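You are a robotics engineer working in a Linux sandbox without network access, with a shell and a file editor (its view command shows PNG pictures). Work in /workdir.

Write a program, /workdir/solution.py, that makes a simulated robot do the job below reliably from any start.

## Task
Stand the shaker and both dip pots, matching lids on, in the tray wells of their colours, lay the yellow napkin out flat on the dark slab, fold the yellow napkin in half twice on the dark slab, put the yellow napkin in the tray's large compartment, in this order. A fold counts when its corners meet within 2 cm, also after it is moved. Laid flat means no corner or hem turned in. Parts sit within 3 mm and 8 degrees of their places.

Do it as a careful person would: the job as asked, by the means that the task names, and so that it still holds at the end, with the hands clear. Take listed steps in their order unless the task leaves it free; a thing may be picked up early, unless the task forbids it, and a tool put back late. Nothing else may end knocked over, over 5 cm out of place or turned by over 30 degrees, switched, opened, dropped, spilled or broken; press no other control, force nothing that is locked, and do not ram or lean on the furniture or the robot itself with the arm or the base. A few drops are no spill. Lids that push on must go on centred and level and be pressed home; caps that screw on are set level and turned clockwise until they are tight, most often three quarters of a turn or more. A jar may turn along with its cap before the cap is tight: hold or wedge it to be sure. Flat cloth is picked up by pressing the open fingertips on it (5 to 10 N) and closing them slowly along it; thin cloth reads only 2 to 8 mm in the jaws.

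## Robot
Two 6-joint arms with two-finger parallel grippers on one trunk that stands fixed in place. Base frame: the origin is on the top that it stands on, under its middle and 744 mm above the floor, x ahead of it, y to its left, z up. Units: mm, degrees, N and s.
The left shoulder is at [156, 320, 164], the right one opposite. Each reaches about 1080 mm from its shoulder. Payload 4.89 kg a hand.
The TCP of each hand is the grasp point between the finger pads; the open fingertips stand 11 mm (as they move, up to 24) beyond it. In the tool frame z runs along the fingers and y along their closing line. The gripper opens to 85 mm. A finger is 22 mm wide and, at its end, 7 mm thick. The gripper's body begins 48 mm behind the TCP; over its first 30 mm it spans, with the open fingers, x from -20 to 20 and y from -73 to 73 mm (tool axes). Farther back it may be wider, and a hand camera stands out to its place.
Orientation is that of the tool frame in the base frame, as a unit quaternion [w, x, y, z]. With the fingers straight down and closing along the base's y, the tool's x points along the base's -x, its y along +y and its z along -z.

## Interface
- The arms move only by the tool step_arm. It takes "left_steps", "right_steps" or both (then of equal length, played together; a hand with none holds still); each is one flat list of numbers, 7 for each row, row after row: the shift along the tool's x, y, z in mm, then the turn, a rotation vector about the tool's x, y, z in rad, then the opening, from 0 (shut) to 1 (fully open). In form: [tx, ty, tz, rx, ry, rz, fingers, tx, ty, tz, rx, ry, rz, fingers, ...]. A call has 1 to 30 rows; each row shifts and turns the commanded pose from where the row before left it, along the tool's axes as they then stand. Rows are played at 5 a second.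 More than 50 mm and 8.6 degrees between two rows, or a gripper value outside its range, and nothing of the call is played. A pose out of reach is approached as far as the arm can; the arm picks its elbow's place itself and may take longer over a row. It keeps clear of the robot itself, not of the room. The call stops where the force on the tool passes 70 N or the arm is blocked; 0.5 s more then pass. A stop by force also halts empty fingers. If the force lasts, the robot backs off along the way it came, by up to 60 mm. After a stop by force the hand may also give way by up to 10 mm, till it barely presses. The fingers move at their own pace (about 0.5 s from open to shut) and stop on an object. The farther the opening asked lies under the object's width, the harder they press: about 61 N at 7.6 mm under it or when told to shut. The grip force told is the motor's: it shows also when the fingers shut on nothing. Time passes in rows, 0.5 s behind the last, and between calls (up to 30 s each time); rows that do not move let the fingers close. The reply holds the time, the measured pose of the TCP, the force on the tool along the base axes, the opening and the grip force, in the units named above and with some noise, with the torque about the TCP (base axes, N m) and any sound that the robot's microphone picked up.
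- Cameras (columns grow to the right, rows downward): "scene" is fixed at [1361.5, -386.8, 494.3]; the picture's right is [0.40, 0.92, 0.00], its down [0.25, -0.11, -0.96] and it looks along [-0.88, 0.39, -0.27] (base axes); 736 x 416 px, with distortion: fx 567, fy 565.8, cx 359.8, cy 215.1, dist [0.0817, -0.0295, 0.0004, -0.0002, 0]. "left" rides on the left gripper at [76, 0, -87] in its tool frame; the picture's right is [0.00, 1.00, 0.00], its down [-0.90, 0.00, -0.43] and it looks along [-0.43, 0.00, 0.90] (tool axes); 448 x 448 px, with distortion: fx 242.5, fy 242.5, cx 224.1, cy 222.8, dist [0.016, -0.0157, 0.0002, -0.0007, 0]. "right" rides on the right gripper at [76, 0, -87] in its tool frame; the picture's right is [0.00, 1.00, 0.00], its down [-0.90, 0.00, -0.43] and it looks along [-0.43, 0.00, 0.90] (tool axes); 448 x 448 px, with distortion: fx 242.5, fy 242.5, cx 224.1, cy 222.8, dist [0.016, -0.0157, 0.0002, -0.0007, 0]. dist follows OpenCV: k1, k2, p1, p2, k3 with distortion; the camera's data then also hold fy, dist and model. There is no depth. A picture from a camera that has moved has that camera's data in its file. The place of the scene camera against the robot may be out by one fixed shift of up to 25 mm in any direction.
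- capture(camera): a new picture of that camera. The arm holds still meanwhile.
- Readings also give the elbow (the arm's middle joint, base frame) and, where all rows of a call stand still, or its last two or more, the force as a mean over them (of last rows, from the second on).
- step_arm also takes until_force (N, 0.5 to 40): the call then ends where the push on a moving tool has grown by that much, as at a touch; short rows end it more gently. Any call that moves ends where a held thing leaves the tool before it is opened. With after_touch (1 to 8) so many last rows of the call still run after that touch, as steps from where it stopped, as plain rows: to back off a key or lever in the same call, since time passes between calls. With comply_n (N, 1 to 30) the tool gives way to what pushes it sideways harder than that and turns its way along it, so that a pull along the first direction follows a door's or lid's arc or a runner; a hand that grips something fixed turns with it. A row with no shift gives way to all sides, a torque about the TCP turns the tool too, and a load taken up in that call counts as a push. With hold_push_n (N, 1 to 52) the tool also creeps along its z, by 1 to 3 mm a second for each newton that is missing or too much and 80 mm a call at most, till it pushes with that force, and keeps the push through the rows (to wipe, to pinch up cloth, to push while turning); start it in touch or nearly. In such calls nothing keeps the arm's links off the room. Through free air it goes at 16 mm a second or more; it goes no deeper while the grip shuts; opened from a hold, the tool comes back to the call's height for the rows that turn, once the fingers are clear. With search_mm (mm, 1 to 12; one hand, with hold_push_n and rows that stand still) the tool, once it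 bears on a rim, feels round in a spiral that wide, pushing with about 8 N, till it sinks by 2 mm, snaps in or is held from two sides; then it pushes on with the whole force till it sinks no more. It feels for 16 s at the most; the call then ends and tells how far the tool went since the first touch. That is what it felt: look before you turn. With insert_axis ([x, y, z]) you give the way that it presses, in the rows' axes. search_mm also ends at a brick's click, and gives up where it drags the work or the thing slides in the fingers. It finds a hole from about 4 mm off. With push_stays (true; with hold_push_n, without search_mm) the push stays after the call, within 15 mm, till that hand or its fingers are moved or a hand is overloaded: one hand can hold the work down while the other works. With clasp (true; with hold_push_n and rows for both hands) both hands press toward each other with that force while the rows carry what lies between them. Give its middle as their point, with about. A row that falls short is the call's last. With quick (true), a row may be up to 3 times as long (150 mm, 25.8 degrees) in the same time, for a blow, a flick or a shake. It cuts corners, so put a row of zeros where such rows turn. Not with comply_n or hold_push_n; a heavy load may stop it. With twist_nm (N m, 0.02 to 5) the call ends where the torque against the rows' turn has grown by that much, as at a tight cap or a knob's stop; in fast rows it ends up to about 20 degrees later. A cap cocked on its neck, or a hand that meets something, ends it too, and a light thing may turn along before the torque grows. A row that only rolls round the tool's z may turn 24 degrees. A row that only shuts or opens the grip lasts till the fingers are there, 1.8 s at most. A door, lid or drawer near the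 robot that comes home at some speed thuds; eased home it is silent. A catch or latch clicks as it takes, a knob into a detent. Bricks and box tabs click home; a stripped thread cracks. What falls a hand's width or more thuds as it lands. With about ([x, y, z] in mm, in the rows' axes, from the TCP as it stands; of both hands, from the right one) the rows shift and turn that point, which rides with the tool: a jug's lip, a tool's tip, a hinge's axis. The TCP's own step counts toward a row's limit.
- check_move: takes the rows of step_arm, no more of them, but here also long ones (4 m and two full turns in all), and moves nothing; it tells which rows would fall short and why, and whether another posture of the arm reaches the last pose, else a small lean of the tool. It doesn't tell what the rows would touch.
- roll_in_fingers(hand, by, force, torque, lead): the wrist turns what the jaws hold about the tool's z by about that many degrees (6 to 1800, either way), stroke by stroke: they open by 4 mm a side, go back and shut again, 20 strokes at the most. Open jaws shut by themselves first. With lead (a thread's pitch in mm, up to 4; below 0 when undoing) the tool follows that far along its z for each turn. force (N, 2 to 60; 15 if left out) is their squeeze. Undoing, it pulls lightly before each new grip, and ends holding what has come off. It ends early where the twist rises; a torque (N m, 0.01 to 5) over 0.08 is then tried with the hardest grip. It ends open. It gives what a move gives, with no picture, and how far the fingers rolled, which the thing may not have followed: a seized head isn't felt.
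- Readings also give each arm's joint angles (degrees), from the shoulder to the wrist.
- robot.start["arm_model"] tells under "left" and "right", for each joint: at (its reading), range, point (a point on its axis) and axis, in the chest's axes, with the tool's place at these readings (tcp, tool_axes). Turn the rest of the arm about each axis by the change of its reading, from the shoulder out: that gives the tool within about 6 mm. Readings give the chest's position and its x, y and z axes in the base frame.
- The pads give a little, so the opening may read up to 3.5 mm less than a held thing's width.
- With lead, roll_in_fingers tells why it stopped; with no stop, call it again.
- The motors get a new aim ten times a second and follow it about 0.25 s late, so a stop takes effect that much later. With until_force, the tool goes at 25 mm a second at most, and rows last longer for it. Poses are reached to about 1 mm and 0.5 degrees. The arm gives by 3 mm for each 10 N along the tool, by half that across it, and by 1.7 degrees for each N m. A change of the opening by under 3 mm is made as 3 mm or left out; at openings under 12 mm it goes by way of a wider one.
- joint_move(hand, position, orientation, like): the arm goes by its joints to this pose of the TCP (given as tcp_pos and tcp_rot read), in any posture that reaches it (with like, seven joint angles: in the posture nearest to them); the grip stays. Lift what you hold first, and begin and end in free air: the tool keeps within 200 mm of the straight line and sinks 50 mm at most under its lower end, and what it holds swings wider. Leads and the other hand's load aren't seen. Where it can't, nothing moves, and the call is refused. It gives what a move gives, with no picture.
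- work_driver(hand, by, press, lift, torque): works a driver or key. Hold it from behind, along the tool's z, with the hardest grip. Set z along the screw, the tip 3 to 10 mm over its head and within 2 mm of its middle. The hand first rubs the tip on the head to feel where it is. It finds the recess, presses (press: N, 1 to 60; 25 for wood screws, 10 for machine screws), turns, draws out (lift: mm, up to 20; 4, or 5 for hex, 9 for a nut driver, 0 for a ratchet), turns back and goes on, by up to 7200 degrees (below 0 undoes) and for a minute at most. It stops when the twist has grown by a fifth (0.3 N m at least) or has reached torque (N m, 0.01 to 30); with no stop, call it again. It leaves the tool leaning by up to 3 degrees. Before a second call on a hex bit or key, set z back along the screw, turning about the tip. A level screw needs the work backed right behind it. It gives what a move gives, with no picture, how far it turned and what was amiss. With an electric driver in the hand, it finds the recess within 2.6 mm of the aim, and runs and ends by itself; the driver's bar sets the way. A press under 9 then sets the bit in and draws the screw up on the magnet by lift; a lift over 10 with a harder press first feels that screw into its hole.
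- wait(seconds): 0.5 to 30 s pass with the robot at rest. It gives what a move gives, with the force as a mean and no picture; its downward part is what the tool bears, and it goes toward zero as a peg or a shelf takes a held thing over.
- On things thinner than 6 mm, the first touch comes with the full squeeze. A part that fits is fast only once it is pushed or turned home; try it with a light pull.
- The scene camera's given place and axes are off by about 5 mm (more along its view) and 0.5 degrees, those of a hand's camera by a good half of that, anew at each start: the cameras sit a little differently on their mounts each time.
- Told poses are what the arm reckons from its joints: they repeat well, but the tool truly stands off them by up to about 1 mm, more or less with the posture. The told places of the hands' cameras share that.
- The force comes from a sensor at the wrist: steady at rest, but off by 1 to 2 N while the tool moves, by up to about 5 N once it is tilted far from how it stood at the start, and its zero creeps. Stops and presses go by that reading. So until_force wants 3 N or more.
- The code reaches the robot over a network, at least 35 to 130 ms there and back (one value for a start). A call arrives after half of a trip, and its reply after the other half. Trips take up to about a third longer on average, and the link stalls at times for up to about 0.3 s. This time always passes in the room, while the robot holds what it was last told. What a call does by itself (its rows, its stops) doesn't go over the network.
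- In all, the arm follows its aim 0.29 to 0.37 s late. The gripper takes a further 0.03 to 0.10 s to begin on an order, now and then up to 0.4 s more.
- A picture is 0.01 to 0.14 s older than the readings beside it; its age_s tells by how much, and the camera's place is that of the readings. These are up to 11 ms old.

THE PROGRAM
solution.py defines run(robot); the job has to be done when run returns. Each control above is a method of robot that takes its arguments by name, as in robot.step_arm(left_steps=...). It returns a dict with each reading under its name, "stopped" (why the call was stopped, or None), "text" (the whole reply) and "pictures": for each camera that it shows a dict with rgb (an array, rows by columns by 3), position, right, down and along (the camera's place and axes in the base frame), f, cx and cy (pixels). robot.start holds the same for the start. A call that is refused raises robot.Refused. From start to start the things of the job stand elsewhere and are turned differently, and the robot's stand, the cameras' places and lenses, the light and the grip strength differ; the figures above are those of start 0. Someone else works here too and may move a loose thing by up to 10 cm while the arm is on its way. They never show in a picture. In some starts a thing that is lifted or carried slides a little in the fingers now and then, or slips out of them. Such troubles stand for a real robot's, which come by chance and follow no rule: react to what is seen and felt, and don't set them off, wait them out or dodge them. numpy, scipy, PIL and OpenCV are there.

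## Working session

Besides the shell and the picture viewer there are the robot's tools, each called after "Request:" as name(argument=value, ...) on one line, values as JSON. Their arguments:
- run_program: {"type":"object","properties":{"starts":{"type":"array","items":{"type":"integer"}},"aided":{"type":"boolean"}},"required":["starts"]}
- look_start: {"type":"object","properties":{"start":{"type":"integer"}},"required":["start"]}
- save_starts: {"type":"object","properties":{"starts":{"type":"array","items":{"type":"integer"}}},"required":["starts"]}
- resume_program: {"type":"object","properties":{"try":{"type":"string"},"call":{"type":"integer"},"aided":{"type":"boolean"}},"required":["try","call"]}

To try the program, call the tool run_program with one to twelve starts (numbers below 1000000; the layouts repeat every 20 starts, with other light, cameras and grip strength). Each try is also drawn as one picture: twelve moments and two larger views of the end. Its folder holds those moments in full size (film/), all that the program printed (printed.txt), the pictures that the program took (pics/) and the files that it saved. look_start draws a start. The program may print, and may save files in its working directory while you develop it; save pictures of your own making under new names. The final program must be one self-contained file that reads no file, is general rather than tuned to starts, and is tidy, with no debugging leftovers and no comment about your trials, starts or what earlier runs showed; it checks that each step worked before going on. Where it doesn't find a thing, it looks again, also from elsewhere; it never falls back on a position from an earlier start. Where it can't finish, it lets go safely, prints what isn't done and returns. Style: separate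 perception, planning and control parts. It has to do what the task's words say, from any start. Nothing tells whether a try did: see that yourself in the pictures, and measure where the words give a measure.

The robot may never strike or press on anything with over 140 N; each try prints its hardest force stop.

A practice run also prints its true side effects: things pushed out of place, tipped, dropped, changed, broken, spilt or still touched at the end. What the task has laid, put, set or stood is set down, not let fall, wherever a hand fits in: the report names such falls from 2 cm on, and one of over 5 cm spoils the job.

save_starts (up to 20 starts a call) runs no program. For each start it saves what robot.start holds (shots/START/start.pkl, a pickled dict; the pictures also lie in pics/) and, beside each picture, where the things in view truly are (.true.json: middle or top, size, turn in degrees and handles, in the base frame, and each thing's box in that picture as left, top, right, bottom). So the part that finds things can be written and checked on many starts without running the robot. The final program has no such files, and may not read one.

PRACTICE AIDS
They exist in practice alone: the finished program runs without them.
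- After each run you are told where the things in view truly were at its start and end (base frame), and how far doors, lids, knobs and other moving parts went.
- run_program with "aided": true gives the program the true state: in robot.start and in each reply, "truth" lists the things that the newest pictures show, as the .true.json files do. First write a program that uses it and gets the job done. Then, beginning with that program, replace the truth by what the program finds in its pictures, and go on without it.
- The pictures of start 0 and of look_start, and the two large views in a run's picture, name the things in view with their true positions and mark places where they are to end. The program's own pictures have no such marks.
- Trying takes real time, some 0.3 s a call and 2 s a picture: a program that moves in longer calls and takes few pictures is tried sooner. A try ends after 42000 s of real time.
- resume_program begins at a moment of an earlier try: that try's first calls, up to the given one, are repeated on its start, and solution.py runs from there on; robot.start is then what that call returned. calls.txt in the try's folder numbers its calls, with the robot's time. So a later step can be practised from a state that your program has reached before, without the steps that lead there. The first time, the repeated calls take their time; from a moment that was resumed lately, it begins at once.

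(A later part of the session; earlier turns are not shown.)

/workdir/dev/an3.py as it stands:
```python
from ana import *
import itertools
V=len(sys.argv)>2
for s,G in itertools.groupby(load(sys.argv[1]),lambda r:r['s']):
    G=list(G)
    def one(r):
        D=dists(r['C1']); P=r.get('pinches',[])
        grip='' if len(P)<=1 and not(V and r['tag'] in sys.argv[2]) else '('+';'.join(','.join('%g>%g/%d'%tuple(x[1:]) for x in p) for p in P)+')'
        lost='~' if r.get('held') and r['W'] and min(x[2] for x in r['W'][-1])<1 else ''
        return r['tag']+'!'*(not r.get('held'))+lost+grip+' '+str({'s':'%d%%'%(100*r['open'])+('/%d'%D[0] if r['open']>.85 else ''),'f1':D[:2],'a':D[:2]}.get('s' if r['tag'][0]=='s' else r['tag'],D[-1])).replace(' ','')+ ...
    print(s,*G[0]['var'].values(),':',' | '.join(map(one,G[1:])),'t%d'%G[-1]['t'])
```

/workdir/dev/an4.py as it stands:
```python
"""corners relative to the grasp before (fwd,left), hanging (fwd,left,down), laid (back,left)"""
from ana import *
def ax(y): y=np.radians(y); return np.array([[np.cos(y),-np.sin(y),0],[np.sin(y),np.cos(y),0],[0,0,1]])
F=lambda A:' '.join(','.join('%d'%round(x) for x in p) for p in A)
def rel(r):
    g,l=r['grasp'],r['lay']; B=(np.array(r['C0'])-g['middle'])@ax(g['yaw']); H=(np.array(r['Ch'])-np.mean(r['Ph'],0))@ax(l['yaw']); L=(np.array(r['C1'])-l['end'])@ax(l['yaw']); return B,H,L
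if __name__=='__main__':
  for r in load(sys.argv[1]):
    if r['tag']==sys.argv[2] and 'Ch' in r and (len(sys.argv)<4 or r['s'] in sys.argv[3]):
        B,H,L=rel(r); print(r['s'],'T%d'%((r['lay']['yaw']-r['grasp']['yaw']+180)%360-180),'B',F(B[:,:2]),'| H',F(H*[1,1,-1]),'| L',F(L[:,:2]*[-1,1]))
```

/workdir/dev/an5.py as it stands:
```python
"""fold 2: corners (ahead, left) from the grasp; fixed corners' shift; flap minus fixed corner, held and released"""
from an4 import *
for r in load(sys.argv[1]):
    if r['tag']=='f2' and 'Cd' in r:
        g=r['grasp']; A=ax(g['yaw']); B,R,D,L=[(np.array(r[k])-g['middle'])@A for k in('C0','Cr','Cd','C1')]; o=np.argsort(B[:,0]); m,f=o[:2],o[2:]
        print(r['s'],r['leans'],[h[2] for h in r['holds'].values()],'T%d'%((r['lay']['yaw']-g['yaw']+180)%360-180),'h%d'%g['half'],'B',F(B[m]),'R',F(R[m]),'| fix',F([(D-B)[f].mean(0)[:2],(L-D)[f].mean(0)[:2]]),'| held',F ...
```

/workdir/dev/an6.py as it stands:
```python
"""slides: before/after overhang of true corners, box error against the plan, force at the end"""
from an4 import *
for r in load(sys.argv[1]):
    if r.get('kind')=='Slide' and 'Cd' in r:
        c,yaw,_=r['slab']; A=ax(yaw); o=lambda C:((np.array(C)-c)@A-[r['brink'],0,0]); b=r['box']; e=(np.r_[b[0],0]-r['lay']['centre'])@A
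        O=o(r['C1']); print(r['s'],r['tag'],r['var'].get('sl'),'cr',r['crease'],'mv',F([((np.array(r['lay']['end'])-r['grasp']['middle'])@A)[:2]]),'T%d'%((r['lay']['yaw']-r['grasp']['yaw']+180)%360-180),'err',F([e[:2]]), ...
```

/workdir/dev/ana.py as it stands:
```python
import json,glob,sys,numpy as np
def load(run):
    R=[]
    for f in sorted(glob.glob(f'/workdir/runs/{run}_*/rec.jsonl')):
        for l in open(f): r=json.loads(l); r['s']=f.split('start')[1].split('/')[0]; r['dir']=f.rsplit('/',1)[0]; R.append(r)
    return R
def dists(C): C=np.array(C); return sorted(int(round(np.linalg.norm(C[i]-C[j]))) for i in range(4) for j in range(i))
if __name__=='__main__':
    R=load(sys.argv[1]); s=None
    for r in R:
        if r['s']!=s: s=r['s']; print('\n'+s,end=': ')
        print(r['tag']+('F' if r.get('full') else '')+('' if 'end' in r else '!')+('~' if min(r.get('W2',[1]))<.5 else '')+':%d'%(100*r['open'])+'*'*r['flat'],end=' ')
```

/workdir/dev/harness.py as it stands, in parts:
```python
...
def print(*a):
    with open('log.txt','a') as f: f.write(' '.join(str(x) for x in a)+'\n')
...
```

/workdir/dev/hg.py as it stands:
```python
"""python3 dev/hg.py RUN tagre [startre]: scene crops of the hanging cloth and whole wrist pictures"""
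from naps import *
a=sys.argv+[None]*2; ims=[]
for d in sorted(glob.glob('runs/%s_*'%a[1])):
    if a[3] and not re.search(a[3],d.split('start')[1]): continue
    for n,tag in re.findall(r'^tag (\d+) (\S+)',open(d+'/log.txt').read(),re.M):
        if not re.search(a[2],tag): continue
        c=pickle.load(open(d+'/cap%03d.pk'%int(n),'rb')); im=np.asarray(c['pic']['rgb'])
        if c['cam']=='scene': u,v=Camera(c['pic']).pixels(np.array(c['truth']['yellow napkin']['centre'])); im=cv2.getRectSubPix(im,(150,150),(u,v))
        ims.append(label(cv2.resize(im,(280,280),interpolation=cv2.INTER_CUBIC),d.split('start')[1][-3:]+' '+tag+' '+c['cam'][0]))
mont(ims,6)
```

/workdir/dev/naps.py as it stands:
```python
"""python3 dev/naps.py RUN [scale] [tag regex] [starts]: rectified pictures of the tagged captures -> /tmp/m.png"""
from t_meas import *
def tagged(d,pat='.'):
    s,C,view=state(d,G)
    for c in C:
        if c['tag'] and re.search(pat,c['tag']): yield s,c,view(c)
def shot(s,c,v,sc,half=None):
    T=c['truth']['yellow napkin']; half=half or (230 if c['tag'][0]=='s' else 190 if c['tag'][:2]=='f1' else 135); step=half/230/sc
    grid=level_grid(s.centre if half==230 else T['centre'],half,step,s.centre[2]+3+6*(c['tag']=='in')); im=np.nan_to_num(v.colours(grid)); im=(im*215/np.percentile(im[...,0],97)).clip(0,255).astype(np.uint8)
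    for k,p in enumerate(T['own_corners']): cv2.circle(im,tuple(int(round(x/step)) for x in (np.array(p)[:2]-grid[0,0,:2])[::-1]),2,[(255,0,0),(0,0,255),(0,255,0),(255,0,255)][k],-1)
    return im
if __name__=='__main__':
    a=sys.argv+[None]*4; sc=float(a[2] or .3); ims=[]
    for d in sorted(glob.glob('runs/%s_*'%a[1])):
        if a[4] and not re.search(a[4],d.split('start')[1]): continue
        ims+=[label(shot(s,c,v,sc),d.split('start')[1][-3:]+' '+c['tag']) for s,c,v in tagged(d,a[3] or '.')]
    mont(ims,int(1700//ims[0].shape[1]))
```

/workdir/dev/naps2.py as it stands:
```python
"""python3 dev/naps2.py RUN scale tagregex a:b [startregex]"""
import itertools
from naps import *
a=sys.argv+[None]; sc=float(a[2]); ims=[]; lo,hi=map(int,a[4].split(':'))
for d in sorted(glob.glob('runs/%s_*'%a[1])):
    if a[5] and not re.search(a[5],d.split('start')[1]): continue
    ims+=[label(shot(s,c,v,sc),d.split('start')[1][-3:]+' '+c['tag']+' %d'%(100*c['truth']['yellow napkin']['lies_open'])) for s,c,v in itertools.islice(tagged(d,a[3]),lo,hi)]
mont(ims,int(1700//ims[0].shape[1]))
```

```bash
cd /workdir/dev && python3 an3.py 032 && python3 an3.py 031 && cd .. && python3 dev/naps2.py 032 0.45 '^(b|in)$' 0:5 '960|1022|1163'
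```

```text
1005 0 32 : s 68%=0 | sl 66%=0 | s 71%=0 | sl 68%=0 | sl 61%=0 | sl 55%=0 | sl 47%=0 | s!(0>0/58,0>0/58;0>0/58,0>0/58;0>0/58,0>2/0) 46%=0 | s!(2>2/8,0>0/59;2>2/7,0>0/58;2>1.7/7,0>2/0) 45%=0 | s!(0>1.2/72,0>0/58;0>1.2/72,0>0/58;0>1.2/72,0>0/58) 43%=0 | s 45%=0 | s 46%=0 t961
1022 1 24 : s 67%=0 | sl 69%=0 | sh 96%/315=1 | f1 [6,12]=2 | a [6,13]=2 | f2 15=3 | b 13=3 | b 12=3 | b 14=3 | in 28=0 t756
1047 0 28 : s 68%=0 | sl 69%=0 | sl 63%=0 | sl 56%=0 | sl 52%=0 | s!(0>1.2/0,0>0/77;2>1.6/18,0>0/77;2>1.6/17,0>0/77) 48%=0 | s!(2>1.6/14,0>0/77;2>1.6/14,2>0.8/12;2>1.6/15,0>0/76) 48%=0 | s(0>0.8/96,0>0/77;0>2/1,0>2/3) 38%=0 | s 46%=0 | s 37%=0 | s! 37%=0 | s! 37%=0 t827
1075 1 32 : s 67%=0 | sl 63%=0 | sl 56%=0 | sl 49%=0 | s!(0>0.4/79,2>1.5/42;0>0.4/78,0>1.5/41;0>0/62,0>1.5/41) 46%=0 | s!(2>1.5/19,2>1.5/28;0>0/62,0>1.5/28;0>0/63,0>1.5/28) 46%=0 | s 40%=0 | s 81%=0 | s 93%/240=0 | sl 91%/250=0 | sl 79%=0 | sl 71%=0 t918
1089 0 24 : s 63%=0 | sl 67%=0 | sl 63%=0 | sl 55%=0 | sl 50%=0 | s!(0>0/36,0>0/36;0>2/0,2>2.3/0;0>2/0,0>1.6/44) 46%=0 | s 40%=0 | s 71%=0 | s 78%=0 | s 82%=0 | s 75%=0 | s~ 59%=0 t899
1112 1 28 : s 67%=0 | sl 67%=0 | s 67%=0 | sl 66%=0 | s 68%=0 | sl 67%=0 | sl 63%=0 | s 94%/307=1 | f1 [8,13]=2 | a [13,14]=2 | f2 18=3 | b 21=3 t1329
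1134 0 32 : s 65%=0 | sl 65%=0 | s 67%=0 | sl 66%=0 | s!(2>7.9/17,0>0/42;2>7.9/16,0>0/41;2>7.9/16,2>5.5/29) 60%=0 | sl 47%=0 | s(2>1.9/23,0>0/42;2>2.4/0,2>1.9/24;2>1.6/6,2>1.9/24) 41%=0 | s~(2>1.9/18,2>1.6/18;2>1.9/18,2>1.9/32) 48%=0 | s 55%=0 | s 55%=0 | s 69%=0 | s 88%/252=0 t1038
1146 1 24 : s 68%=0 | sl 69%=0 | sh 95%/310=1 | f1 [16,24]=2 | a [16,26]=2 | f2 27=3 | b 24=3 | in 263=0 t728
1163 0 28 : s 66%=0 | sl 65%=0 | sl 60%=0 | sl 54%=0 | sl 47%=0 | s 66%=0 | s 95%/311=1 | f1 [9,11]=2 | a [8,10]=2 | f2 21=3 | b 21=3 | in 21=4 t879
1184 1 32 : s 66%=0 | sl 63%=0 | sl 56%=0 | sl 48%=0 | s!(0>0/71,0>0/71;0>0/72,0>0/72;2>1.9/34,0>0/70) 48%=0 | s 68%=0 | s 93%/307=1 | f1 [11,20]=2 | a [12,20]=2 | f2 42=3 | b 42=3 | b 41=3 t953
960 0 24 : s 68%=0 | sl 66%=0 | sh 98%/319=1 | f1 [2,6]=2 | a [2,5]=2 | a [2,12]=2 | f2 17=3 | b 16=3 | in 15=0 t1058
996 1 28 : s 68%=0 | sl 69%=0 | sl 66%=0 | sl 56%=0 | sl 50%=0 | s(2>1.2/51,0>0/40;0>1.2/50,0>1.9/0;0>1.2/50,0>1.6/51) 65%=0 | s 64%=0 | s 65%=0 | sl 66%=0 | sh 94%/308=1 | f1!(0>0/41,2>1.9/26;2>1.9/25,0>1.9/25) [8,39]=0 | s 32%=0 t1019
720 0 30 0 : s 67%=0 | s 92%/295=0 | s(2>1.5/54,2>1.9/33;2>1.9/29,2>1.9/33) 77%=0 | s 74%=0 | s 91%/284=0 | s! 91%/284=0 | s 88%/283=0 | s~ 37%=0 | s 48%=0 | s~ 50%=0 | s 59%=0 t693
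756 1 55 0 : s 65%=0 | s 94%/307=1 | f1 [5,7]=2 | a [6,8]=2 | a [6,7]=2 | a [6,9]=2 | a [5,9]=2 | a [5,9]=2 | a [6,8]=2 | a [6,8]=2 | a [6,8]=2 t592
765 2 81 0 : s 68%=0 | s 95%/300=1 | f1 [8,8]=2 | a [5,8]=2 | f2! 300=2 | a [2,12]=0 t346
781 3 30 0 : s 64%=0 | s 95%/304=1 | f1 [8,8]=2 | a [8,8]=2 | a [9,12]=2 | f2 19=3 | b 13=3 | b 19=3 | in 9=4 t451
802 0 55 0 : s 66%=0 | s 98%/310=1 | f1 [3,4]=0 | s 43%=0 | s 40%=0 | s 36%=0 | s 28%=0 | s 40%=0 | s 62%=0 | s! 64%=0 t630
827 1 81 0 : s 68%=0 | s 93%/292=0 | s 94%/279=0 | s 93%/301=0 | s 93%/300=1 | f1~ [11,19]=2 | a [11,24]=2 | f2 24=3 | b 26=3 | in 138=0 t607
848 2 30 0 : s 38%=0 | s 68%=0 | s 95%/309=1 | f1 [9,12]=2 | a [9,11]=2 | f2! 319=2 | f2! 311=2 | f2! 286=0 t442
875 3 55 0 : s 67%=0 | s~ 46%=0 | s 51%=0 | s 61%=0 | s 86%/290=0 | s 87%/293=0 | s 86%/296=0 | s 86%/292=0 | s 87%/294=0 | s 88%/299=1 | f1 [21,25]=2 t667
892 0 81 3 : s 68%=0 | s 97%/309=1 | f1 [5,19]=2 | a [5,18]=2 | f2! 328=2 | f2 20=3 | b 19=3 | b 18=3 | in 17=4 t441
917 1 30 3 : s 66%=0 | s 96%/311=1 | f1 [8,12]=2 | a [9,13]=2 | f2! 324=2 | f2! 306=2 | a [13,14]=0 t375
939 2 55 3 : s 69%=0 | s 94%/312=1 | f1 [3,4]=2 | a [2,4]=2 | f2! 326=2 | f2 19=3 | b 19=3 | in 19=4 t460
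950 3 81 3 : s 67%=0 | s 97%/314=1 | f1 [3,6]=2 | a [4,6]=2 | a [3,6]=2 | f2 15=3 | b 12=3 | b 17=3 | in 12=4 t481
```

View /tmp/m.png

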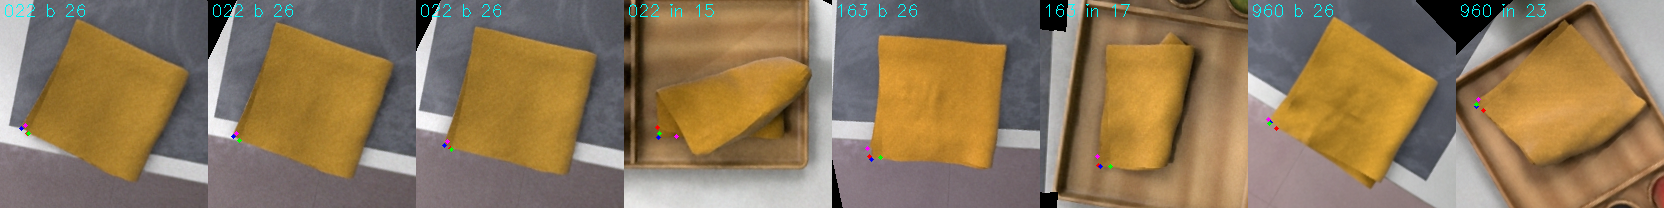

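```bash
cd /workdir/dev && cat > an7.py <<'E'
"""stows"""
from an4 import *
for run in sys.argv[1:]:
  for r in load(run):
    if r['tag']=='in' and 'Cd' in r:
        g=r['grasp']; c,yaw,_=r['slab']; b=r['box']; A=ax(r['lay']['yaw'])
        print(r['s'],'lean',g['lean'],r['leans'],list(r['holds'].items()),'T%d'%((r['lay']['yaw']-g['yaw']+180)%360-180),'cr',r['crease'],'ins',F([((np.array(r['C0']).mean(0)-g['middle'])@ax(yaw))[:2]]),'box',F([b[2:]]),'%.0f'%((b[1]-r['lay']['yaw']+45)%90-45),'err',F([((np.r_[b[0],0]-r['lay']['centre'])@A)[:2]]),'open',r['open'],'D',dists(r['C0'])[-1],dists(r['C1'])[-1])
E
python3 an7.py 031 032; cd ..; python3 dev/naps2.py 031 0.45 '^(in)$' 0:5; diff dev/old/src8/45_drape.py src/45_drape.py | grep -A3 -B3 -i "stow" | head -60
```

```text
781 lean 40 [0, 35] [('left', [0, 90, 0])] T-78 cr -1.0 ins 15,27 box 166,158 -8 err 0,7 open 0.26 D 19 9
827 lean 40 [20, 20] [('left', [0, -90, 15])] T-5 cr 1.0 ins 11,-74 box 202,168 -20 err -12,-30 open 0.27 D 26 138
892 lean 40 [0, 35] [('left', [0, 90, 0])] T-55 cr -1.0 ins 16,74 box 164,164 2 err 1,-2 open 0.27 D 18 17
939 lean 40 [0, 35] [('left', [0, 90, 0])] T-76 cr -1.0 ins 18,46 box 169,169 -4 err 1,6 open 0.27 D 19 19
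950 lean -40 [0, 35] [('left', [0, 90, 15])] T78 cr -1.0 ins 16,76 box 166,162 0 err 2,1 open 0.26 D 17 12
1022 lean -55 [0, 20] [('left', [0, 90, 0])] T100 cr 1.0 ins 15,-31 box 207,97 11 err -19,37 open 0.15 D 14 28
1146 lean -55 [0, 35] [('left', [0, 90, -15])] T96 cr 1.0 ins 6,-30 box 265,153 -17 err -63,38 open 0.25 D 24 263
1163 lean 55 [0, 35] [('left', [0, -90, 0])] T-6 cr 1.0 ins 20,-31 box 178,114 5 err -12,-28 open 0.17 D 21 21
960 lean 55 [0, 35] [('left', [0, 90, 15])] T-27 cr 1.0 ins 19,-32 box 219,162 0 err 1,-30 open 0.23 D 16 15
---
>     def cloth_room(self, site):
99a116
>         things = joined(TRUNK, site.obstacles(), None if isinstance(self, Stow) else site.tray_rims())
101c118
<         width = max(self.grasp.half + 30, 85) * np.c_[heading(stances[:, 3] + 90).T, np.zeros(len(stances))]
---
--
<             goal = slab.centre + slab.axes() @ [self.site.brink + self.OVERHANG - length / 2, drawn + crease * farther, 0]
<             following = abs(drawn + crease * farther) + width / 2 < slab.half and then((goal[:2], slab.yaw, length, width), crease)
---
>     def stowing(self, sheet):
>         """The move that takes the folded napkin next to its loose corners and lays it in the tray."""
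>         (centre, yaw, _), hang = self.site.tray.compartment, sheet.length - self.OVERHANG
>         aside = sheet.crease * (self.CORNER_INSET - sheet.width / 2)
>         middle = self._on_brink(sheet.centre + aside * heading(sheet.yaw + 90), sheet.yaw)
>         return self._choose_among(Stow, [
>             (grasp, Lay(centre + turn(UP, way) @ [hang - sheet.length / 2, face * aside, 0], way, centre, 0))
>             for face in (1, -1) for grasp in self._scoops(middle, face, 0, hang) for way in yaw + np.arange(0, 360, 90)])
> 
--
>             return Grasp(place(sheet.length / 2, crease), sheet.yaw + 90 * sheet.crease, sheet.length / 2 - back, 10, 0)
>         return Grasp(place(back + 26, crease), sheet.yaw, 0, 64, 0)
230,238c286,294
<     def stowing(self, box, crease):
<         """The move that takes the folded napkin next to its loose corners and lays it in the tray."""
<         (centre, yaw, length, width), compartment = box, self.site.tray.compartment
<         aside, hang = crease * (self.CORNER_INSET - width / 2), length - self.OVERHANG
--
<         options = [(Grasp(middle, self.site.slab.yaw + 90 - 90 * face, 0, FULL_OPENING, hang, lean=face * lean),
<                     Lay(compartment.centre + turn(UP, way) @ [hang - length / 2, face * aside, 0], way, compartment.centre, 0))
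<                    for face, lean, way in itertools.product((1, -1), self.SCOOP_LEANS, compartment.yaw + np.arange(0, 360, 90))]
<         return self._choose_among(Stow, options)
---
>     def _at_brink(self, sheet, left):
>         """A sheet as it lies with its side sticking out, so far to the left of the slab's middle."""
```

View /tmp/m.png

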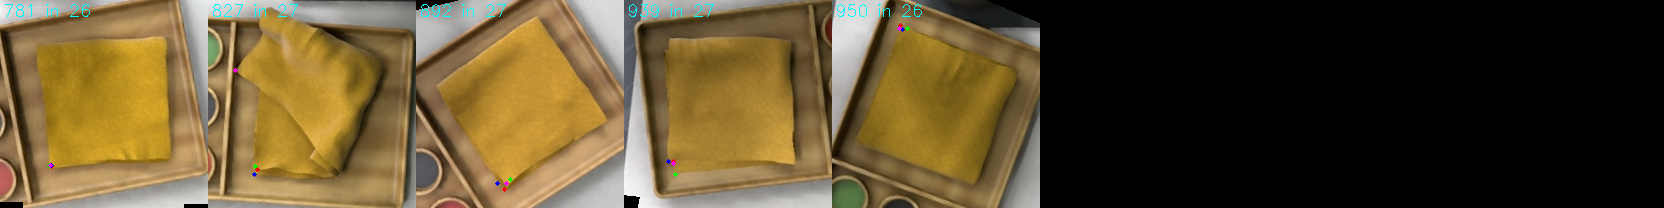

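```bash
cd /workdir/dev && python3 an5.py 031; python3 an5.py 032; python3 an6.py 032 | grep -v " sl "; cat ana.py an4.py | head -60
```

```text
781 [0, 25] [30, -15] T-6 h59 B -27,-67,-7 -23,-69,4 R -16,-65,33 -13,-69,30 | fix 3,-1 0,-1 | held -11,11,34 -14,7,28 | laid 7,7,14 5,6,10 W [0.0, 0.0]
827 [0, 25] [-15, 30] T-2 h61 B -19,57,6 -8,74,18 R -13,56,28 -8,75,22 | fix 3,6 0,0 | held -12,-16,32 -14,3,25 | laid 2,-14,15 -2,3,18 W [0.0, 0.0]
892 [-20, -10] [-15, 30] T1 h61 B -23,-74,-5 -20,-70,-5 R -11,-74,30 -9,-70,27 | fix 0,1 0,0 | held -31,-6,34 -31,-1,31 | laid 8,-5,10 -2,-3,16 W [0.0, 0.0]
939 [-20, -10] [30, -15] T0 h63 B -27,-73,-3 -25,-72,-4 R -16,-69,34 -15,-69,32 | fix 10,5 1,0 | held -45,-3,37 -45,-3,36 | laid 14,1,0 -2,-7,6 W [0.0, 0.0]
950 [-20, -10] [30, -15] T-1 h60 B -19,-73,0 -18,-71,-2 R -11,-71,28 -10,-69,24 | fix -1,0 0,0 | held -31,2,32 -31,4,30 | laid 9,-1,12 2,2,10 W [0.0, 0.0]
1022 [0, 10] [-15, 30] T0 h60 B -24,77,0 -19,75,0 R -14,76,31 -8,74,23 | fix 0,1 -1,1 | held -22,2,31 -25,0,23 | laid 2,4,8 -8,4,4 W [0.0, 0.0]
1112 [0, 40] [-15, -15] T0 h61 B -23,-67,-12 -23,-72,1 R -19,-66,28 -17,-70,28 | fix 0,0 4,0 | held -9,5,34 -12,2,28 | laid -1,3,14 -1,0,6 W [0.0, 0.0]
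1146 [0, 25] [-15, -15] T1 h64 B -24,56,-2 -9,77,0 R -15,56,24 -5,78,18 | fix 1,0 3,1 | held -20,-15,28 -26,7,16 | laid -10,-13,10 -21,7,9 W [0.0, 0.0]
1163 [0, 40] [-15, -15] T0 h61 B -24,77,-5 -17,73,-3 R -19,74,29 -7,72,21 | fix 0,0 1,0 | held -16,6,32 -23,3,25 | laid -4,7,4 -17,5,4 W [0.0, 0.0]
1184 [0, 40] [0, -30] T0 h62 B -27,73,-6 -19,65,-2 R -16,64,42 -7,60,24 | fix -12,-4 -2,0 | held 12,3,38 0,-1,24 | laid 32,5,2 13,4,4 W [0.0, 0.0]
960 [-20, -10] [-30, -15] T0 h63 B -23,69,3 -20,75,-7 R -7,66,30 -2,74,21 | fix 7,-1 0,0 | held -39,-7,30 -38,1,22 | laid 4,-4,0 -11,2,4 W [0.0, 0.0]
1022 a None cr 1.0 mv 82,0 T0 err -3,0 -0.3 box 161,321 F -2,1,6 -1,0,4 over 24,0 19,0
1022 b None cr 1.0 mv 106,106 T89 err -19,-6 -16.1 box 165,164 F -1,-1,4 over -19,2 -23,9 -18,7 -28,1
1022 b None cr 1.0 mv 3,15 T16 err -12,-4 -9.3 box 164,163 F 0,0,5 over 0,2 -3,9 0,7 -8,1
1022 b None cr 1.0 mv 1,8 T9 err -4,-1 -3.2 box 165,164 F -1,0,5 over 17,2 15,9 18,7 9,0
1112 a None cr -1.0 mv 86,-26 T0 err -4,1 0.1 box 164,323 F -1,0,2 1,2,6 over 23,1 23,-12
1112 b None cr -1.0 mv 104,-82 T-91 err -79,-19 -22.4 box 168,166 F 0,1,5 over 
1146 a None cr 1.0 mv 73,2 T1 err -1,-1 0.6 box 169,326 F -1,0,5 -1,0,2 over 9,0 24,-2
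1146 b None cr 1.0 mv 114,77 T85 err -1,4 -2.0 box 168,164 F -1,-1,4 over 15,0 16,10 -5,10 -1,0
1163 a None cr 1.0 mv 90,0 T0 err -4,0 -0.4 box 163,319 F -2,0,8 -2,1,4 over 24,-5 17,-3
1163 b None cr 1.0 mv 99,83 T92 err 0,3 -2.5 box 162,165 F 0,-2,5 over 21,-4 24,2 22,2 11,-1
1184 a None cr 1.0 mv 92,0 T0 err -6,1 -0.2 box 165,321 F -1,0,4 -1,0,3 over 27,-6 19,-2
1184 b None cr 1.0 mv 98,81 T89 err -74,3 37.6 box 179,162 F 0,-2,3 over 
1184 b None cr 1.0 mv 111,34 T-37 err -2,-2 -1.0 box 179,162 F -2,0,5 over 
960 a None cr 1.0 mv 55,0 T0 err -7,9 -4.4 box 166,327 F 1,-1,0 -1,1,5 over 12,1 13,5
960 a None cr 1.0 mv 1,4 T4 err -1,1 -0.5 box 167,326 F -6,1,30 -1,-2,7 over 20,-7 23,3
960 b None cr 1.0 mv 110,86 T95 err -1,2 -0.2 box 165,164 F -1,-1,5 over 21,2 18,-4 20,-3 16,1
import json,glob,sys,numpy as np
def load(run):
    R=[]
    for f in sorted(glob.glob(f'/workdir/runs/{run}_*/rec.jsonl')):
        for l in open(f): r=json.loads(l); r['s']=f.split('start')[1].split('/')[0]; r['dir']=f.rsplit('/',1)[0]; R.append(r)
    return R
def dists(C): C=np.array(C); return sorted(int(round(np.linalg.norm(C[i]-C[j]))) for i in range(4) for j in range(i))
if __name__=='__main__':
    R=load(sys.argv[1]); s=None
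    for r in R:
        if r['s']!=s: s=r['s']; print('\n'+s,end=': ')
        print(r['tag']+('F' if r.get('full') else '')+('' if 'end' in r else '!')+('~' if min(r.get('W2',[1]))<.5 else '')+':%d'%(100*r['open'])+'*'*r['flat'],end=' ')
"""corners relative to the grasp before (fwd,left), hanging (fwd,left,down), laid (back,left)"""
from ana import *
def ax(y): y=np.radians(y); return np.array([[np.cos(y),-np.sin(y),0],[np.sin(y),np.cos(y),0],[0,0,1]])
F=lambda A:' '.join(','.join('%d'%round(x) for x in p) for p in A)
def rel(r):
    g,l=r['grasp'],r['lay']; B=(np.array(r['C0'])-g['middle'])@ax(g['yaw']); H=(np.array(r['Ch'])-np.mean(r['Ph'],0))@ax(l['yaw']); L=(np.array(r['C1'])-l['end'])@ax(l['yaw']); return B,H,L
if __name__=='__main__':
  for r in load(sys.argv[1]):
    if r['tag']==sys.argv[2] and 'Ch' in r and (len(sys.argv)<4 or r['s'] in sys.argv[3]):
        B,H,L=rel(r); print(r['s'],'T%d'%((r['lay']['yaw']-r['grasp']['yaw']+180)%360-180),'B',F(B[:,:2]),'| H',F(H*[1,1,-1]),'| L',F(L[:,:2]*[-1,1]))
```

```bash
cd /workdir && python3 - <<'E'
import pickle,glob
c=pickle.load(open(sorted(glob.glob('runs/032_start960/cap*.pk'))[-1],'rb')); print(c['truth']['yellow napkin'])
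E
python3 dev/naps2.py 032 0.55 '^(sh|f1)$' 0:2 '960|1022|1146|996'
```

```text
{'name': 'yellow napkin', 'centre': [312.0, 474.0, 8.0], 'corners': [[390.0, 449.0, 22.0], [317.0, 586.0, 4.0], [206.0, 480.0, 14.0], [313.0, 365.0, 2.0]], 'top_z': 29.0, 'own_corners': [[320.0, 374.0, 5.0], [315.0, 365.0, 2.0], [313.0, 365.0, 2.0], [306.0, 368.0, 3.0]], 'lies_open': 0.23}
```

View /tmp/m.png

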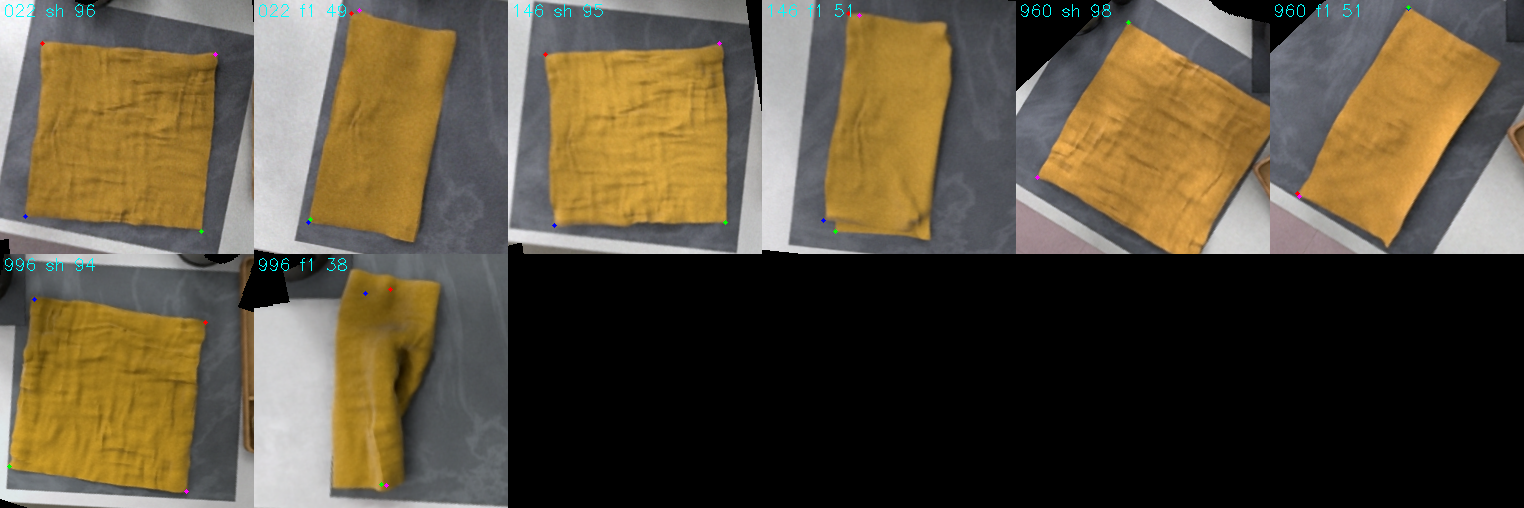

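```bash
cd /workdir && cat dev/naps.py | head -20; cd dev; python3 - <<'E'
from an4 import *
for r in load('032'):
    if r['tag'] in('sh','f1') and r['s'] in '960 1022 1146 996'.split():
        g,l=r['grasp'],r['lay']; c,yaw,_=r['slab']
        print(r['s'],r['tag'],'gy%d ly%d'%((g['yaw']-yaw+180)%360-180,(l['yaw']-yaw+180)%360-180),'half',round(g['half']),g['lean'],r['leans'],list(r['holds'].values()),'B',F((np.array(r['C0'])-g['middle'])@ax(g['yaw'])),'| L',F((np.array(r['C1'])-l['end'])@ax(l['yaw'])),r['pinches'])
E
grep -n -B12 -A3 "fell short" ../runs/032_start996/log.txt | tail -24 | cut -c1-190
```

```text
"""python3 dev/naps.py RUN [scale] [tag regex] [starts]: rectified pictures of the tagged captures -> /tmp/m.png"""
from t_meas import *
def tagged(d,pat='.'):
    s,C,view=state(d,G)
    for c in C:
        if c['tag'] and re.search(pat,c['tag']): yield s,c,view(c)
def shot(s,c,v,sc,half=None):
    T=c['truth']['yellow napkin']; half=half or (230 if c['tag'][0]=='s' else 190 if c['tag'][:2]=='f1' else 135); step=half/230/sc
    grid=level_grid(s.centre if half==230 else T['centre'],half,step,s.centre[2]+3+6*(c['tag']=='in')); im=np.nan_to_num(v.colours(grid)); im=(im*215/np.percentile(im[...,0],97)).clip(0,255).astype(np.uint8)
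    for k,p in enumerate(T['own_corners']): cv2.circle(im,tuple(int(round(x/step)) for x in (np.array(p)[:2]-grid[0,0,:2])[::-1]),2,[(255,0,0),(0,0,255),(0,255,0),(255,0,255)][k],-1)
    return im
if __name__=='__main__':
    a=sys.argv+[None]*4; sc=float(a[2] or .3); ims=[]
    for d in sorted(glob.glob('runs/%s_*'%a[1])):
        if a[4] and not re.search(a[4],d.split('start')[1]): continue
        ims+=[label(shot(s,c,v,sc),d.split('start')[1][-3:]+' '+c['tag']) for s,c,v in tagged(d,a[3] or '.')]
    mont(ims,int(1700//ims[0].shape[1]))
1022 sh gy0 ly-85 half 130 55 [0, 15] [[1, 90, 0], [-1, 90, 0]] B 28,-156,-9 23,155,3 -46,75,2 -215,-180,26 | L 29,-159,1 26,157,4 -295,150,1 -285,-172,10 [[['l', 0, 1.9, 8.1], ['r', 0, 1.6, 28.7]]]
1022 f1 gy96 ly90 half 146 0 [0, 35] [[1, 90, 0], [-1, -90, 0]] B -157,156,1 -165,-161,4 156,-164,1 157,158,10 | L -143,156,3 -146,-164,4 -144,-159,2 -134,163,1 [[['r', 2.0, 1.9, 18.0], ['l', 2.0, 1.9, 13.8]]]
1146 sh gy0 ly-85 half 118 55 [0, 30] [[1, 90, 15], [-1, 90, 15]] B 28,-141,-12 12,164,0 -69,106,2 -215,-171,20 | L 27,-140,0 5,170,0 -307,158,0 -289,-166,2 [[['l', 0, 1.1, 75.3], ['r', 0, 1.4, 75.6]]]
1146 f1 gy98 ly90 half 146 0 [0, 35] [[1, 90, 0], [-1, -90, 15]] B -163,155,0 -158,-156,0 154,-162,0 154,164,2 | L -145,160,0 -148,-154,0 -129,-169,0 -128,157,0 [[['r', 2.0, 1.4, 18.0], ['l', 2.0, 2.2, 22.1]]]
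960 sh gy0 ly90 half 135 40 [0, 15] [[1, -90, 30], [-1, 90, 0]] B 23,-157,-16 19,161,-7 -55,83,2 -198,-155,1 | L 32,-156,1 26,162,1 -299,159,1 -293,-167,3 [[['l', 0, 1.5, 31.2], ['r', 0, 1.5, 31.0]]]
960 f1 gy90 ly90 half 147 0 [0, 35] [[1, -90, 30], [-1, 90, 0]] B 166,-159,1 165,160,1 -160,162,1 -159,-165,3 | L -146,-166,1 -148,159,1 -149,159,2 -142,-168,4 [[['l', 2.0, 1.9, 12.9], ['r', 2.0, 1.9, 31.1]]]
996 sh gy0 ly-5 half 135 55 [0, 30] [[1, -90, 15], [-1, 90, 15]] B -78,124,4 -202,-85,0 22,-161,-4 22,160,4 | L -285,151,0 -283,-162,18 25,-164,0 23,161,2 [[['l', 0, 1.6, 13.5], ['r', 0, 1.6, 17.2]]]
996 f1 gy85 ly90 half 146 0 [0, 35] [[1, -90, 15], [-1, 90, 0]] B 155,153,0 -158,153,18 -162,-155,0 163,-155,2 | L -266,145,4 -304,137,0 -264,-150,2 -256,-150,0 [[['r', 0, 0.0, 41.1], ['l', 2.0, 1.9, 26.1]], [['r', 2.0, 1.9, 25.5], ['l', 0.0, 1.9, 25.7]]]
456-  #438 t927.0 step R [139.4, -149.5, 21.4] F[-1.8, 1.0, 9.1] w38.4 g2  
457-  #439 t928.4 step R [139.4, -149.5, 21.4] F[-2.0, 1.2, 9.1] w38.4 g1  
458-  #440 t929.7 step R [139.2, -149.2, 21.4] F[0.4, 0.0, 6.3] w38.4 g1  
459-  #441 t931.2 step R [139.2, -149.2, 21.4] F[0.4, 0.0, 6.5] w38.4 g1  
460-  #442 t932.6 step R [139.2, -149.5, 21.4] F[-0.1, 1.1, 9.0] w38.4 g2  
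461-  #443 t935.9 step R [139.8, -149.6, 23.4] F[-6.2, -11.3, 58.8] w1.6 g25  
462-  #444 t936.8 step R [138.6, -150.2, 24.1] F[0.0, 0.2, -0.2] w1.9 g26  
463-  #445 t942.8 step R [138.8, -150.1, 24.4] F[-0.4, 0.0, -0.3] w1.9 g25  
464-  #446 t944.0 step L [429.4, -190.2, 45.8] F[-1.1, 1.7, 0.6] w1.9 g26 R [139.9, -150.7, 47.9] F[-0.5, -0.2, -0.5] w1.9 g25  
465-  #447 t947.5 step L [433.2, -278.0, 200.5] F[-1.4, 1.4, 1.2] w1.9 g26 R [142.8, -261.1, 204.2] F[-0.7, -0.1, -0.5] w1.9 g25  
466-  #448 t948.5 step L [433.4, -278.0, 191.0] F[-0.4, 0.9, 1.2] w1.9 g26 R [143.0, -260.9, 204.3] F[-0.5, 0.1, -0.5] w1.9 g26  
467-  #449 t949.6 wait L [433.4, -278.0, 191.3] F[-0.2, 0.7, 1.1] w1.9 g26 R [143.0, -260.9, 204.3] F[-0.5, 0.0, -0.6] w1.9 g25  
468:napkin: a move with the napkin fell short
469-  #450 t951.0 step L [433.4, -278.1, 191.2] F[-0.4, 1.0, 0.5] w22.0 g0 R [143.0, -261.0, 204.2] F[-0.6, -0.2, -0.4] w22.0 g0  
470-  #451 t952.6 step L [433.4, -278.1, 191.2] F[-0.2, 1.0, 0.6] w85.2 g0 R [143.0, -261.0, 204.2] F[-0.4, 0.0, -0.4] w84.9 g0  
471-  #452 t956.4 step L [570.3, 143.8, 500.2] F[-0.6, 0.9, 0.6] w85.2 g0  
```

```bash
cd /workdir/dev && cat > an8.py <<'E'
"""ridge fold 1, per hand: off-middle, span, laid top-bottom (along, across), sum"""
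from an4 import *
for run in sys.argv[1:]:
  for r in load(run):
    if r['tag']=='f1' and r.get('held'):
        g,l=r['grasp'],r['lay']; B=(np.array(r['C0'])-g['middle'])@ax(g['yaw']); L=(np.array(r['C1'])-l['end'])@ax(l['yaw']); o=[]
        for sd in(1,-1):
            i=np.where(B[:,1]*sd>0)[0]; b,f=i[np.argsort(B[i,0])]
            o.append('off%3d len%3d sh%3d -> %3d,%3d lost%3d'%((B[f,0]+B[b,0])/2,B[f,0]-B[b,0],sd*(B[f,1]-B[b,1]),L[b,0]-L[f,0],sd*(L[f,1]-L[b,1]),294+L[f,0]+L[b,0]))
        print(r['s'].rjust(4),' | '.join(o),r['leans'][1],len(r['pinches']))
E
python3 an8.py 029 030 031 032
```

```text
Traceback (most recent call last):
  File "/workdir/dev/an8.py", line 10, in <module>
    print(r['s'].rjust(4),' | '.join(o),r['leans'][1],len(r['pinches']))
                                        ~^^^^^^^^^
KeyError: 'leans'
```

```bash
cd /workdir/dev && sed -i "s/r\['leans'\]\[1\]/r.get('leans',[0,''])[1]/" an8.py && python3 an8.py 029 030 031 032
```

```text
 273 off -4 len323 sh  5 ->   0,  1 lost  2 | off  1 len315 sh -9 ->   0, -7 lost  3  1
 315 off -5 len320 sh  0 ->  -3,  0 lost  2 | off -1 len316 sh  2 ->  -2,  0 lost  4  1
 336 off  0 len320 sh  4 ->   4,  3 lost  5 | off  1 len313 sh  2 ->  -1,  2 lost  5  1
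 357 off -5 len313 sh -7 ->  -8,-28 lost  6 | off -6 len311 sh -8 -> -71, 23 lost 74  1
 378 off -1 len323 sh  5 ->   0,  0 lost  0 | off  2 len311 sh  0 ->  -4,  3 lost 11  1
 399 off  1 len319 sh -5 ->  -2,  1 lost  6 | off -3 len316 sh -3 ->   1, -3 lost  6  1
 401 off-11 len318 sh -1 -> -22, 19 lost 13 | off -8 len316 sh-18 ->   0,-12 lost  9  1
 423 off  1 len311 sh -6 ->  -4, -4 lost 15 | off  1 len324 sh  5 ->  -5,  3 lost  0  1
 445 off -2 len319 sh -2 ->  -4,  1 lost 10 | off -1 len309 sh-11 ->   0,-11 lost -1  1
 467 off -3 len323 sh -1 ->  -6,  0 lost  7 | off  0 len314 sh -1 ->   0, -3 lost  0  1
 481 off  1 len314 sh  6 ->  -3,  4 lost 10 | off  2 len301 sh  5 ->  -1,  4 lost 15  1
 523 off  0 len320 sh -4 ->   0, -7 lost  5 | off  1 len321 sh -9 ->  -1,  1 lost 10  1
 544 off  0 len325 sh  3 ->  -2,  0 lost -1 | off  3 len314 sh -1 ->  -2, -1 lost 10  1
 586 off -3 len320 sh -5 ->  -5, -1 lost  7 | off -4 len307 sh-16 ->   2,-10 lost  5  1
 607 off  0 len316 sh -6 ->  -1, -4 lost  9 | off -1 len324 sh -1 ->  -4, -3 lost -3  1
 628 off -6 len310 sh  6 ->  -9,  0 lost  6 | off -4 len318 sh -1 ->  -9,  0 lost  6  1
 649 off  0 len318 sh -3 ->  -6,  0 lost  9 | off  0 len312 sh -7 ->   0, -5 lost  4  1
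 670 off -1 len322 sh  2 ->   1, -1 lost  1 | off  4 len309 sh -2 ->   0,  2 lost 14  1
 691 off  0 len323 sh  0 ->  -2, -1 lost  0 | off  5 len308 sh  0 ->   0, -3 lost  8  1
 712 off -8 len312 sh  0 ->  -5, -3 lost  3 | off  0 len320 sh -8 ->   0, -2 lost  5  1
 756 off  1 len311 sh  6 ->   0,  3 lost  8 | off  2 len317 sh  7 ->   1,  7 lost -1 35 1
 765 off  0 len318 sh-16 ->  -5, -6 lost  4 | off  0 len312 sh -8 ->   0, -7 lost 14 35 1
 781 off  1 len308 sh  1 ->  -4,  5 lost 16 | off  2 len304 sh  8 ->   7,  1 lost  8 35 1
 802 off -1 len323 sh -1 ->   0, -3 lost  3 | off  0 len320 sh-10 ->   1, -3 lost  5 35 1
 827 off -1 len306 sh  5 ->  -8,  0 lost 25 | off  6 len317 sh  6 -> -11, 11 lost-63 35 1
 848 off  4 len320 sh  9 ->  -9,  0 lost 13 | off  1 len321 sh  2 ->  -5,  8 lost  1 35 1
 875 off  6 len300 sh  8 ->   4,  9 lost 10 | off  8 len303 sh-13 ->   6,-14 lost 19 35 1
 892 off  3 len318 sh  8 ->  -4, -2 lost  5 | off  2 len320 sh  6 -> -16,  9 lost 14 35 1
 917 off  2 len310 sh  6 ->  -5,  0 lost 12 | off  2 len317 sh  3 -> -10,  6 lost 10 35 1
 939 off -1 len320 sh  0 ->  -3,  0 lost  4 | off  1 len317 sh-12 ->   0, -3 lost  1 35 1
 950 off  2 len318 sh  9 ->  -2, -1 lost  7 | off  3 len317 sh  1 ->  -1,  5 lost  0 35 1
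1022 off  0 len314 sh  2 ->  -9,  7 lost 16 | off -4 len321 sh  2 ->  -1, -5 lost  3 35 1
1112 off  0 len310 sh -3 ->  -4,  4 lost 11 | off -6 len315 sh -4 ->  -5,-11 lost  0 35 1
1146 off -4 len317 sh  8 -> -16, -2 lost 21 | off -2 len311 sh  5 -> -18, 15 lost 16 35 1
1163 off -2 len318 sh  7 -> -10,  3 lost 15 | off -2 len323 sh -6 ->  -4, -7 lost  4 35 1
1184 off -6 len307 sh  3 -> -14,-12 lost 17 | off  0 len310 sh-11 ->  -8, -7 lost 12 35 1
 960 off  2 len325 sh -1 ->  -1,  0 lost -3 | off  3 len325 sh -6 ->   4, -1 lost  5 35 1
```

```bash
cd /workdir/dev && python3 - <<'E'
from an4 import *
import collections
T=collections.defaultdict(list)
for run in '026 027 029 030 031 032'.split():
  for r in load(run):
    if r['tag']=='f1' and r.get('held') and r['s'] not in('827','875','357','401'):
        g,l=r['grasp'],r['lay']; B=(np.array(r['C0'])-g['middle'])@ax(g['yaw']); L=(np.array(r['C1'])-l['end'])@ax(l['yaw'])
        for sd in(1,-1):
            i=np.where(B[:,1]*sd>0)[0]; b,f=i[np.argsort(B[i,0])]
            T[(b,f)].append((run[1:],round((B[f,0]+B[b,0])/2),round(147+L[b,0]),round(147+L[f,0])))
for k in sorted(T): print('back c%d front c%d'%k,' '.join('%s:%d>%d/%d'%x for x in T[k]))
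E
grep -n "SHIFT" old/src8/45_drape.py old/src7/45_drape.py old/src8/52_draping.py| head; grep -n -A12 "def halving" old/src7/45_drape.py | head -30
```

```text
back c0 front c1 27:1>6/3 27:1>5/3 27:-2>2/4 27:-2>8/67 29:2>1/2 29:-1>1/4 29:2>2/4 29:3>4/8 29:0>0/0 30:3>4/7 30:5>7/7 30:6>4/4
back c0 front c3 27:-1>0/13 27:0>6/12 30:1>3/7 30:-6>-1/8 31:1>4/5 31:2>6/11 31:5>2/11 31:3>1/5 31:3>3/9 31:3>3/5 32:0>4/13 32:0>3/8 32:-5>2/19 32:-2>3/13 32:-6>2/16
back c1 front c0 27:3>7/9 27:-5>2/7 29:1>5/10 30:0>4/6
back c1 front c2 27:4>6/9 27:1>24/4 30:2>7/8 30:-4>-1/8 31:3>0/-1 31:3>8/0 31:1>-2/3 31:3>-1/15 31:3>0/10 31:4>-1/1 32:-4>1/3 32:-7>-3/3 32:-2>-1/18 32:-3>0/5 32:-1>2/10
back c2 front c1 27:1>1/4 27:-3>3/2 27:-2>0/5 27:-3>1/4 29:1>2/5 29:-3>3/8 30:0>3/3 30:-4>1/6 30:0>1/8 30:-8>-1/5 31:-1>-1/5 31:-2>2/2 31:-1>1/4 32:2>-2/-1
back c2 front c3 27:7>34/3 27:6>-1/2 29:2>-2/3 30:-1>-4/0
back c3 front c0 27:-3>8/6 27:-6>0/34 27:-3>6/6 27:-1>5/3 29:-3>4/3 29:-1>0/-1 30:2>4/6 30:-4>4/1 30:-1>2/2 30:1>3/3 31:0>7/7 31:0>4/2 31:2>1/1 32:4>5/1
back c3 front c2 27:-6>-2/1 27:-1>2/2 27:-1>-1/-2 27:-3>1/3 29:-4>2/1 29:-6>-1/3 29:0>5/0 29:-1>0/0 29:-3>1/7 30:0>-2/0 30:-1>2/0 30:0>-1/1
```

```bash
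cd /workdir/dev && python3 an6.py 031 | grep " b " | cut -c1-100; python3 - <<'E'
from an4 import *
for r in load('031')+load('032'):
    if r['tag']=='b': print(r['s'],r['holds'],'tipz',round(r['Pd'][0][2]-r['slab'][0][2],1),'top',round(r['top']),end=' | ')
E
cd ..; python3 dev/hg.py 032 '^wdb$' '1022|1112|1184|1163'
```

```text
781 b 3 cr -1.0 mv 106,-82 T-88 err -5,3 2.5 box 164,163 F 0,1,4 over 4,12 7,2 9,1 7,14
781 b 3 cr -1.0 mv 5,-17 T-2 err -1,3 0.3 box 164,162 F 0,0,1 over 14,6 14,-7 16,-8 17,11
827 b 1 cr 1.0 mv 107,82 T89 err 1,0 -2.7 box 165,166 F -1,-1,6 over 9,1 17,-5 15,18 1,16
892 b 0 cr -1.0 mv 108,-83 T-90 err -2,0 8.6 box 161,166 F 0,2,1 over 5,7 9,-1 -9,0 3,13
892 b 0 cr -1.0 mv -5,4 T-8 err -2,-2 1.5 box 160,167 F 0,0,3 over 20,6 21,-7 6,0 17,11
939 b 2 cr -1.0 mv 112,-84 T-92 err 3,4 0.5 box 168,171 F 0,1,5 over 15,-1 24,5 17,0 17,0
950 b 3 cr -1.0 mv 114,-81 T-88 err -4,1 4.4 box 167,166 F 0,1,2 over 6,10 4,0 2,0 4,10
950 b 3 cr -1.0 mv 2,-18 T-4 err 0,1 -0.1 box 167,166 F 0,0,1 over 18,12 16,-4 15,-4 16,10
781 {'left': [0, -90, 0]} tipz -1.8 top 15 | 781 {'left': [0, 90, 0]} tipz -1.2 top 15 | 827 {'left': [0, 90, 0]} tipz -3.3 top 29 | 892 {'left': [0, -90, 0]} tipz -2.9 top 19 | 892 {'left': [0, 90, 0]} tipz -3.3 top 20 | 939 {'left': [0, -90, 0]} tipz -3.5 top 22 | 950 {'left': [0, -90, 0]} tipz -2.5 top 17 | 950 {'left': [0, 90, 0]} tipz -2.3 top 17 | 1022 {'left': [0, 90, 0]} tipz -2.3 top 18 | 1022 {'left': [0, 90, 0]} tipz -2.4 top 17 | 1022 {'left': [0, 90, 0]} tipz -2.4 top 18 | 1112 {'left': [0, -90, 0]} tipz -2.3 top 17 | 1146 {'left': [0, 90, 0]} tipz -1.8 top 29 | 1163 {'left': [0, 90, 0]} tipz -3.1 top 13 | 1184 {'left': [0, 90, 0]} tipz -2.5 top 28 | 1184 {'left': [0, 90, 0]} tipz -3.5 top 28 | 960 {'left': [0, 90, 0]} tipz -2.9 top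 14 | 
```

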